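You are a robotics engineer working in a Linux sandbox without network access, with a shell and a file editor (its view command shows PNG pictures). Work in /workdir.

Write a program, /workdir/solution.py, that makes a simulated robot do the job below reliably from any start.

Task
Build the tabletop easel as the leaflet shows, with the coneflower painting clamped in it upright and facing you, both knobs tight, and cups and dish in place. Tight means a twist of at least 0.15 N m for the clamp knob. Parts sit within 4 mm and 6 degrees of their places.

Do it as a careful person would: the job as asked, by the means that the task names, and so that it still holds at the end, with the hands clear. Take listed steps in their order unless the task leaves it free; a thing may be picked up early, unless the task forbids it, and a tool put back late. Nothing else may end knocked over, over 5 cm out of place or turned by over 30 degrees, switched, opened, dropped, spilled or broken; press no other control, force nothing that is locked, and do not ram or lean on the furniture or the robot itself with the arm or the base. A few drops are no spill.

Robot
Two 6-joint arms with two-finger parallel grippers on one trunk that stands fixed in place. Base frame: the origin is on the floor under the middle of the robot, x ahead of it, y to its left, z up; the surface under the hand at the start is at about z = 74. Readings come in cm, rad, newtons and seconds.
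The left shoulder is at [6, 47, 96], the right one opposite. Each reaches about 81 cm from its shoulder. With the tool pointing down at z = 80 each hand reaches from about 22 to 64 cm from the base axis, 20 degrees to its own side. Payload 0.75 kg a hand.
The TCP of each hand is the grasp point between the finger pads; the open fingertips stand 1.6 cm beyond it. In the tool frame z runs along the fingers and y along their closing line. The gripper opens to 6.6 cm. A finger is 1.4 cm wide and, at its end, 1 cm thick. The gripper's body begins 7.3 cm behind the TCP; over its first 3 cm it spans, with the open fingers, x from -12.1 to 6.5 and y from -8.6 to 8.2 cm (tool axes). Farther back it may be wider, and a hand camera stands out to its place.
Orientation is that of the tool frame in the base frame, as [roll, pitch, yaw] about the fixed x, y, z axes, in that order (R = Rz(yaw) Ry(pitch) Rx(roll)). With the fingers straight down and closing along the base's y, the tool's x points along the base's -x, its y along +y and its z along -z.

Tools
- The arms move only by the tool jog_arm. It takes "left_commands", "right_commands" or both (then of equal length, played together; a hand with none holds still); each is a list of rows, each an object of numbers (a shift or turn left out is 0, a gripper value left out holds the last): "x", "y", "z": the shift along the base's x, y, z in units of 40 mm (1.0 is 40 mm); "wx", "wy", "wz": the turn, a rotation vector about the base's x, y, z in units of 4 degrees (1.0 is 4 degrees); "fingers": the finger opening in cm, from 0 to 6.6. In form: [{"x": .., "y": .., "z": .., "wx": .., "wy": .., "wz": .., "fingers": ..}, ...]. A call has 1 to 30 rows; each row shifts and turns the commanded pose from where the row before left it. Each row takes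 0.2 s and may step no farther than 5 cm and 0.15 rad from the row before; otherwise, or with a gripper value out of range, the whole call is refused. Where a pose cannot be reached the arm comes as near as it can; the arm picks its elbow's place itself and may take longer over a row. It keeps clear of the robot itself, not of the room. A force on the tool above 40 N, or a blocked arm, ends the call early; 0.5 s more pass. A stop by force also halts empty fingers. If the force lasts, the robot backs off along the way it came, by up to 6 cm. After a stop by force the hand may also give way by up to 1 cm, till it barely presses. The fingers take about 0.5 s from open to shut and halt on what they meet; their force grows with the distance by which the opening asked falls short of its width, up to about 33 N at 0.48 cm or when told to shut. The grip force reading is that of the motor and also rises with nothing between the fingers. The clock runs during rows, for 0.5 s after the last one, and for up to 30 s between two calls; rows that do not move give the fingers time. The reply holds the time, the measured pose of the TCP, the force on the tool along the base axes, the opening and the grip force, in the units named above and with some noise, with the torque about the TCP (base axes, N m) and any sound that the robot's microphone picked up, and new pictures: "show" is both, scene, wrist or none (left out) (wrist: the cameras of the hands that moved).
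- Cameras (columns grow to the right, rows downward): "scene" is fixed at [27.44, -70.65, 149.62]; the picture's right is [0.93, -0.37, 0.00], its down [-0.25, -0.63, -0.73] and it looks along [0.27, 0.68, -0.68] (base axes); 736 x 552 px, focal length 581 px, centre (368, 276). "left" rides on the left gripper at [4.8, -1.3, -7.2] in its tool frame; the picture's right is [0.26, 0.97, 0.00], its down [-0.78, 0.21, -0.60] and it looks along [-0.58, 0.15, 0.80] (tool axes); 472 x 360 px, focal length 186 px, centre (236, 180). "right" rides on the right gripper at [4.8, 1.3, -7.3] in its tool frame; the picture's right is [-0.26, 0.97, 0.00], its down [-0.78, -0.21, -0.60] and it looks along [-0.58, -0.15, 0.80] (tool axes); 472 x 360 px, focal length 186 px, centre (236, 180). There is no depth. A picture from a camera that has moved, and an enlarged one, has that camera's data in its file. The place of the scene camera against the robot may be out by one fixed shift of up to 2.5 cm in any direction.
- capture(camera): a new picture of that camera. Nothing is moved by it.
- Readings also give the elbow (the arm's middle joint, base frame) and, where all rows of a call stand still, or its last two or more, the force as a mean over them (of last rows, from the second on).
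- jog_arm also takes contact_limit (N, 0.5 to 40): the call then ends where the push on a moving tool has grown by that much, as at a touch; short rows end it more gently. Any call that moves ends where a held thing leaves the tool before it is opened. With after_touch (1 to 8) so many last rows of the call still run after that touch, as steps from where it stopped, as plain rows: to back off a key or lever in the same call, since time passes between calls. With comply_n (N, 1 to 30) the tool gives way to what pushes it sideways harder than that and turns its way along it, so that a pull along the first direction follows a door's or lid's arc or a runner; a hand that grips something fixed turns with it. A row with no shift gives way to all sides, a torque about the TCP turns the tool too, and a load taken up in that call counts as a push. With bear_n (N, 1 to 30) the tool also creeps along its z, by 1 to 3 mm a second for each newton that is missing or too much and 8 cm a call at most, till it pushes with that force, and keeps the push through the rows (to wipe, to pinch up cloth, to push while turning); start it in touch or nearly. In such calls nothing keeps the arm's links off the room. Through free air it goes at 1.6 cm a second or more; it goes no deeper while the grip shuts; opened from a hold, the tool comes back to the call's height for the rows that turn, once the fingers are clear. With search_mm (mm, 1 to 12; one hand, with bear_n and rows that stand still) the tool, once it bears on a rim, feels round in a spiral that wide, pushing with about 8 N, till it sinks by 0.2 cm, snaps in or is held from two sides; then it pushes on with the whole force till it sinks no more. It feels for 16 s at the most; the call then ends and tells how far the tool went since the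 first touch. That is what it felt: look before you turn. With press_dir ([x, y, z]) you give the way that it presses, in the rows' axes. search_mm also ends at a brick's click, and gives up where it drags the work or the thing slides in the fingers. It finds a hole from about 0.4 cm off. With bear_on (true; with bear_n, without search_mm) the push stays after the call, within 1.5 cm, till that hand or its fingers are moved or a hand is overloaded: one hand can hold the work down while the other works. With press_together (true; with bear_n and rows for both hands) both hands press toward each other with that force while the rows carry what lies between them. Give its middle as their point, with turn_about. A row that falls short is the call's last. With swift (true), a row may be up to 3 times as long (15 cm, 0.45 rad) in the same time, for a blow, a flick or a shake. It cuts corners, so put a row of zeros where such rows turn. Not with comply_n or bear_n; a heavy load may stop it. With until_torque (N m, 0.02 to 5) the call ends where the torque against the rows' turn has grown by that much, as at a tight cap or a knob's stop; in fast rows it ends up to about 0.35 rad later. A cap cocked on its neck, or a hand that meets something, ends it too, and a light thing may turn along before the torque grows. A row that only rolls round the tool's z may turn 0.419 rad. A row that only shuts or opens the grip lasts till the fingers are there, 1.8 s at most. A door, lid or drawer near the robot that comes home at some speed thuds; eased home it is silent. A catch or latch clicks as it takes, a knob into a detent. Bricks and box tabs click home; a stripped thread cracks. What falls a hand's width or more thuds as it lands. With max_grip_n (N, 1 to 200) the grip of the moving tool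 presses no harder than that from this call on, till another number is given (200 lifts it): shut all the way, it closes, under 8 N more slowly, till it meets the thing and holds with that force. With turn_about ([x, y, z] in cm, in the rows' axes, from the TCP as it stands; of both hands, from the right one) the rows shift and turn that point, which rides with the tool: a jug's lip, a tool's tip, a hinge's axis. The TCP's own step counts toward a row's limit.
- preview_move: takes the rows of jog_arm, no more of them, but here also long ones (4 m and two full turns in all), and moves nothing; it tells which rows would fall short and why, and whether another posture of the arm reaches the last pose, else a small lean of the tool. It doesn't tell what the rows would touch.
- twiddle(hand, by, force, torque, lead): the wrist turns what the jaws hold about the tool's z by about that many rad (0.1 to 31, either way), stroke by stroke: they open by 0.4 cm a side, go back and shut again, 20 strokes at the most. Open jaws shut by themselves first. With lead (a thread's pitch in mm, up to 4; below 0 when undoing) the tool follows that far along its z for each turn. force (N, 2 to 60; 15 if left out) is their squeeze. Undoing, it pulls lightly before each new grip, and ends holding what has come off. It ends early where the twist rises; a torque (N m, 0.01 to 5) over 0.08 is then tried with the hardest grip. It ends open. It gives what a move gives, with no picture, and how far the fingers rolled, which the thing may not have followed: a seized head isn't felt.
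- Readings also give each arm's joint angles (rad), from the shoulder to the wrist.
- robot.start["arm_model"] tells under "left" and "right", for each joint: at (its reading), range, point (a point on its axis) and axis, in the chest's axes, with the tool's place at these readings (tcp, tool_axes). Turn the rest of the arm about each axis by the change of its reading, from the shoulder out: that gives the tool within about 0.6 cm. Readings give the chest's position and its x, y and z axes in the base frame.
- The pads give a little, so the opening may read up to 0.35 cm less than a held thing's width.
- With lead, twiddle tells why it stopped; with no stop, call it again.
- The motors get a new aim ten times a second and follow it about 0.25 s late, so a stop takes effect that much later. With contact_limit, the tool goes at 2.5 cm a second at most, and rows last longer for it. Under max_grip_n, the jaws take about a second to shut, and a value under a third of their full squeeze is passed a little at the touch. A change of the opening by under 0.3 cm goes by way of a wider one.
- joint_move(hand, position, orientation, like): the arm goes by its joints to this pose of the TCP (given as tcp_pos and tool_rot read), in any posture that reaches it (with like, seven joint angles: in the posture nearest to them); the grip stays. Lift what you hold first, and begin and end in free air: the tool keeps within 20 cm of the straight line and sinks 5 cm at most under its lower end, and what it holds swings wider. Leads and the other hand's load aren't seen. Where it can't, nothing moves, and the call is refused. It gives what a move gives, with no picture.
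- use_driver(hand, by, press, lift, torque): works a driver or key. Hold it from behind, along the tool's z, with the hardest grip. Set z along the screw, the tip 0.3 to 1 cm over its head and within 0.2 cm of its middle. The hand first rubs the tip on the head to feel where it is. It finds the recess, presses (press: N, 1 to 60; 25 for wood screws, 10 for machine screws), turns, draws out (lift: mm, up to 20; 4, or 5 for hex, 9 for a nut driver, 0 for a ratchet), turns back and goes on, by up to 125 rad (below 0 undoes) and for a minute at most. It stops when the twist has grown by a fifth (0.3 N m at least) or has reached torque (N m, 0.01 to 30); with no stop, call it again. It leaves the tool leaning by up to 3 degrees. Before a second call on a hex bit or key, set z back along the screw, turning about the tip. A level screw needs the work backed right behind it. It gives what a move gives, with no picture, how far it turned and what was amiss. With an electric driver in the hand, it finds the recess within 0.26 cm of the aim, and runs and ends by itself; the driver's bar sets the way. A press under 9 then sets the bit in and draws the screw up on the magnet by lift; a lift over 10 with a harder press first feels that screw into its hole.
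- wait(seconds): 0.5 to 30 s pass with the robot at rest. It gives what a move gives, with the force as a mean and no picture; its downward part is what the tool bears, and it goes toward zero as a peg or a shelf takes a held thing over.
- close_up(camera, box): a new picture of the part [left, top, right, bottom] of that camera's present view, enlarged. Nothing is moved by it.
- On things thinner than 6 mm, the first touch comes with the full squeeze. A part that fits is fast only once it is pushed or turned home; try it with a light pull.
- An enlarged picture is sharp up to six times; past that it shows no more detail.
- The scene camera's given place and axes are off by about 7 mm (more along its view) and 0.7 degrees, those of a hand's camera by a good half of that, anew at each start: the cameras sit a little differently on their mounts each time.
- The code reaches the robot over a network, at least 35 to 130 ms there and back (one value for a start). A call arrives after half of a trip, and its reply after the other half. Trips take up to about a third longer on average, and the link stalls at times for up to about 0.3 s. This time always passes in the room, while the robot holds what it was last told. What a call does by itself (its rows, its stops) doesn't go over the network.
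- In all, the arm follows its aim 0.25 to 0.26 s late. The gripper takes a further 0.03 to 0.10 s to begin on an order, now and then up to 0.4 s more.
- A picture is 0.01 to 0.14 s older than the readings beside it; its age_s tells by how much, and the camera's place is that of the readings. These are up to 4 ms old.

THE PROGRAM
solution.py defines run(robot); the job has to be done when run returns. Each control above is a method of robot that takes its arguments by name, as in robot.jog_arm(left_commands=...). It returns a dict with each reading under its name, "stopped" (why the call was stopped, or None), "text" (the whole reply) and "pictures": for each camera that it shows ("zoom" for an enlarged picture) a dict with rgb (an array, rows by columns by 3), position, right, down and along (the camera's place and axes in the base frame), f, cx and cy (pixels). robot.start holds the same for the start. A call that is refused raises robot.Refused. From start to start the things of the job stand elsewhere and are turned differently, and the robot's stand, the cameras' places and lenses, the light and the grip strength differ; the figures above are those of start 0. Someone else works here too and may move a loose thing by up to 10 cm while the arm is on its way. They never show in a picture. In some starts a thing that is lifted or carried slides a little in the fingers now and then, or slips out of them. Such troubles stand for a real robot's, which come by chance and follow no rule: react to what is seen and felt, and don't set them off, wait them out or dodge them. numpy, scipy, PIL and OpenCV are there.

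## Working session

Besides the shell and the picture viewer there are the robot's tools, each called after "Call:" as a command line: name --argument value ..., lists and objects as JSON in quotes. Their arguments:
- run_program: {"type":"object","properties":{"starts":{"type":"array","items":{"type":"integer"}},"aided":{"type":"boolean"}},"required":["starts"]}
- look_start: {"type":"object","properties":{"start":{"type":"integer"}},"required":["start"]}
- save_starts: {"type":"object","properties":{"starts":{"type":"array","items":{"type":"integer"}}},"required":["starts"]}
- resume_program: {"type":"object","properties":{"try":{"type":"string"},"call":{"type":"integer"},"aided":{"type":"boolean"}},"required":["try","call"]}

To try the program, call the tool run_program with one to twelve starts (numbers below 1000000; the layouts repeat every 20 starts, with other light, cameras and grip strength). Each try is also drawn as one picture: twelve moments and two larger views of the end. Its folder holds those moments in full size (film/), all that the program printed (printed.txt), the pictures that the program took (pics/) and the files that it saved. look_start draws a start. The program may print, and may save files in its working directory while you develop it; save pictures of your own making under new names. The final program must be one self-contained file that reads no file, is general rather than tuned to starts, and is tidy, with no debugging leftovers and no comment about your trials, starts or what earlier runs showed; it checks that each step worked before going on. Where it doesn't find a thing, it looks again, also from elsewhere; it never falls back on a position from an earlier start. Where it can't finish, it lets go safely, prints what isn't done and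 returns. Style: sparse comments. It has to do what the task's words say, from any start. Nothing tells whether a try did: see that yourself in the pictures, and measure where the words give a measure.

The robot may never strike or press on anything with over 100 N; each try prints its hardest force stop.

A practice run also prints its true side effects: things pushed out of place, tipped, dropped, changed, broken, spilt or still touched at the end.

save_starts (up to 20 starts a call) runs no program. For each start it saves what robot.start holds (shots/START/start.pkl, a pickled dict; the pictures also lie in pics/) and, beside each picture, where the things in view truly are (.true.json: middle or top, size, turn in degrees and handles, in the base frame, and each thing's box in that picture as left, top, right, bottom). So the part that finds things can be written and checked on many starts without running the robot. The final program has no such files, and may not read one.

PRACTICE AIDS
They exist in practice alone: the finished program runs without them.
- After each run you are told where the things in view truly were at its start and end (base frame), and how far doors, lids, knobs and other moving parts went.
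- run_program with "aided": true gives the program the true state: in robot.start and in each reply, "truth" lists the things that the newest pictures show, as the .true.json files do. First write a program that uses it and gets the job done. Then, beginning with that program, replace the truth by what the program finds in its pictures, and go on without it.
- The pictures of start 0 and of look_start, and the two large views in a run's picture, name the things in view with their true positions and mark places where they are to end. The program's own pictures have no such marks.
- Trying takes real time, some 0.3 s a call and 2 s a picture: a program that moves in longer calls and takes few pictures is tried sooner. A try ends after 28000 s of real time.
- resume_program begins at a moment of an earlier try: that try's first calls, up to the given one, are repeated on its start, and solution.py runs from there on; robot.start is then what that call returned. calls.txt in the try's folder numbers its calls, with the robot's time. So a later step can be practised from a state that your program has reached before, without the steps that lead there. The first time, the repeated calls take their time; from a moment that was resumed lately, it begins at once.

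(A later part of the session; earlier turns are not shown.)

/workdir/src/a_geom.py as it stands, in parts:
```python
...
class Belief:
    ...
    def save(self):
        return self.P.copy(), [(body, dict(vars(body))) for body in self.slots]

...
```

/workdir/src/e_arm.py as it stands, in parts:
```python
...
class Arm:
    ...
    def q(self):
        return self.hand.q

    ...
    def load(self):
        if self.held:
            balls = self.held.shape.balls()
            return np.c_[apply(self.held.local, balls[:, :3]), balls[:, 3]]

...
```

View /workdir/v/end036.png

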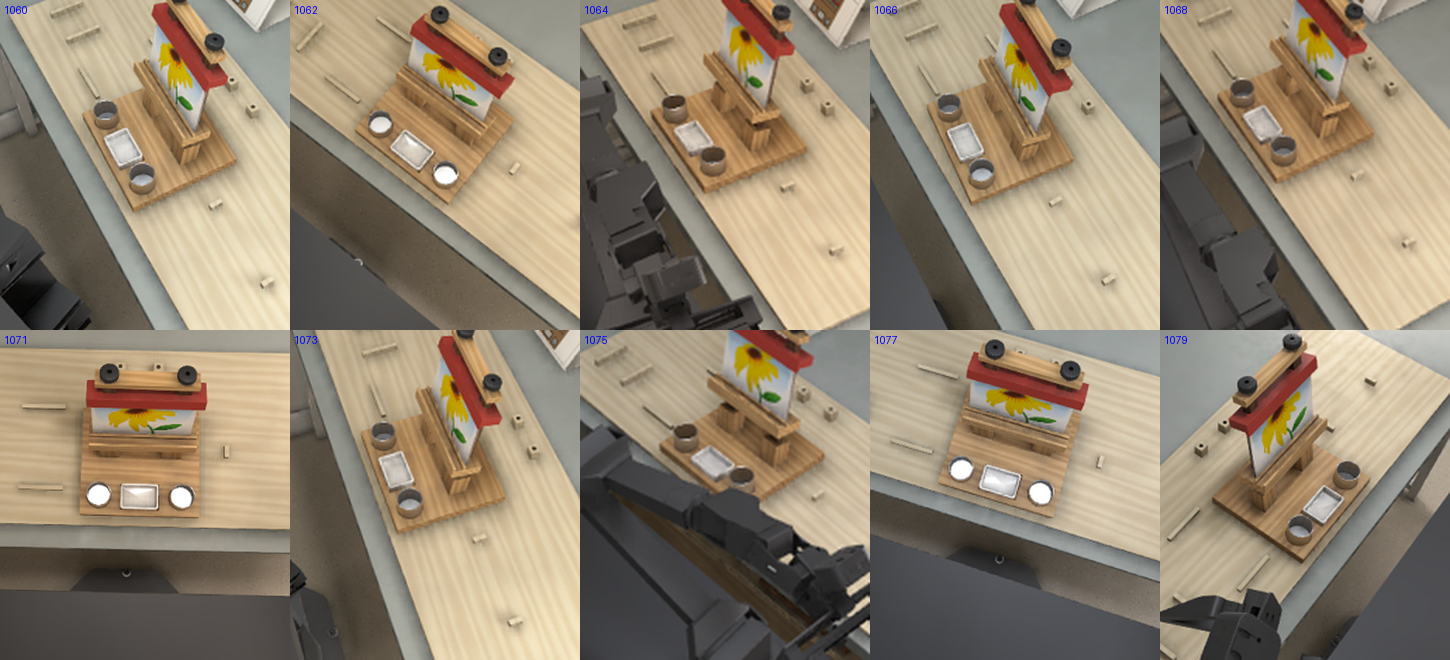

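```bash
cd /workdir; cat > t52.py <<'E'
import glob,json,numpy as np,os
from PIL import Image,ImageDraw
P={1060:[(48.4,-11.75,83.9),(48.8,-.8,83.9)],1064:[(43.05,-6.5,83.9),(43.0,4.5,83.9)]}
W=Image.new('RGB',(4*300,4*230)); row=0
for s,ps in P.items():
    fs=sorted(glob.glob(f'runs/036_start{s}/pics/*.png'),key=lambda f:int(os.path.basename(f).split('_')[0]))
    for p in ps:
        out=[]
        for f in fs[::-1][:420]:
            try: j=json.load(open(f[:-3]+'json'))
            except Exception: continue
            d=np.array(p)-j['position']; z=d@j['along']; im=Image.open(f)
            if z<3 or z>40 or j['f']<400 or j['position'][2]>100: continue
            cx,cy=j.get('cx',im.size[0]/2),j.get('cy',im.size[1]/2)
            u,v=cx+j['f']*d@j['right']/z,cy+j['f']*d@j['down']/z
            if 0<u<im.size[0] and 0<v<im.size[1] and abs(d[1])>0.6*np.linalg.norm(d) and d[1]*(p[1]-np.mean([q[1] for q in ps]))<0: out.append((f,im))
            if len(out)==4: break
        for i,(f,im) in enumerate(out):
            c=im.convert('RGB').resize((300,230)); ImageDraw.Draw(c).text((3,3),f'{s} y{p[1]} '+os.path.basename(f)+' of '+os.path.basename(fs[-1]),fill='blue'); W.paste(c,(i*300,row*230))
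        row+=1
W.save('v/pegs036.png')
E
python t52.py; cat runs/036_start10*/printed.txt; cut -d' ' -f4- runs/036_start1068/calls.txt | sort | uniq -c | sort -rn | head
```

```text
All parts were put in, but these do not look right: upright
The easel is built.
The easel is built.
The easel is built.
The easel is built.
All parts were put in, but these do not look right: peg, painting
The easel is built.
The easel is built.
The easel is built.
All parts were put in, but these do not look right: upright
    766 jog_arm
    435 close_up
     75 capture
```

View /workdir/v/pegs036.png

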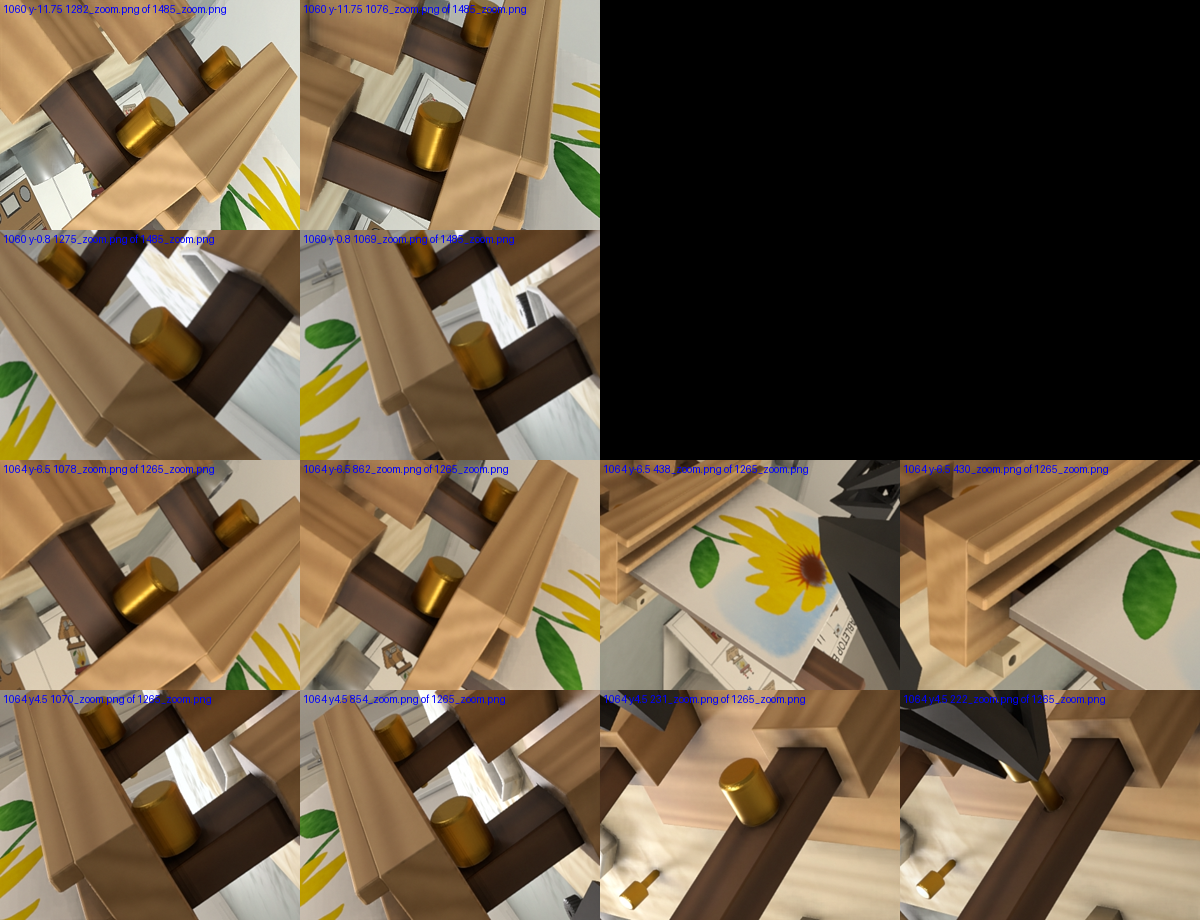

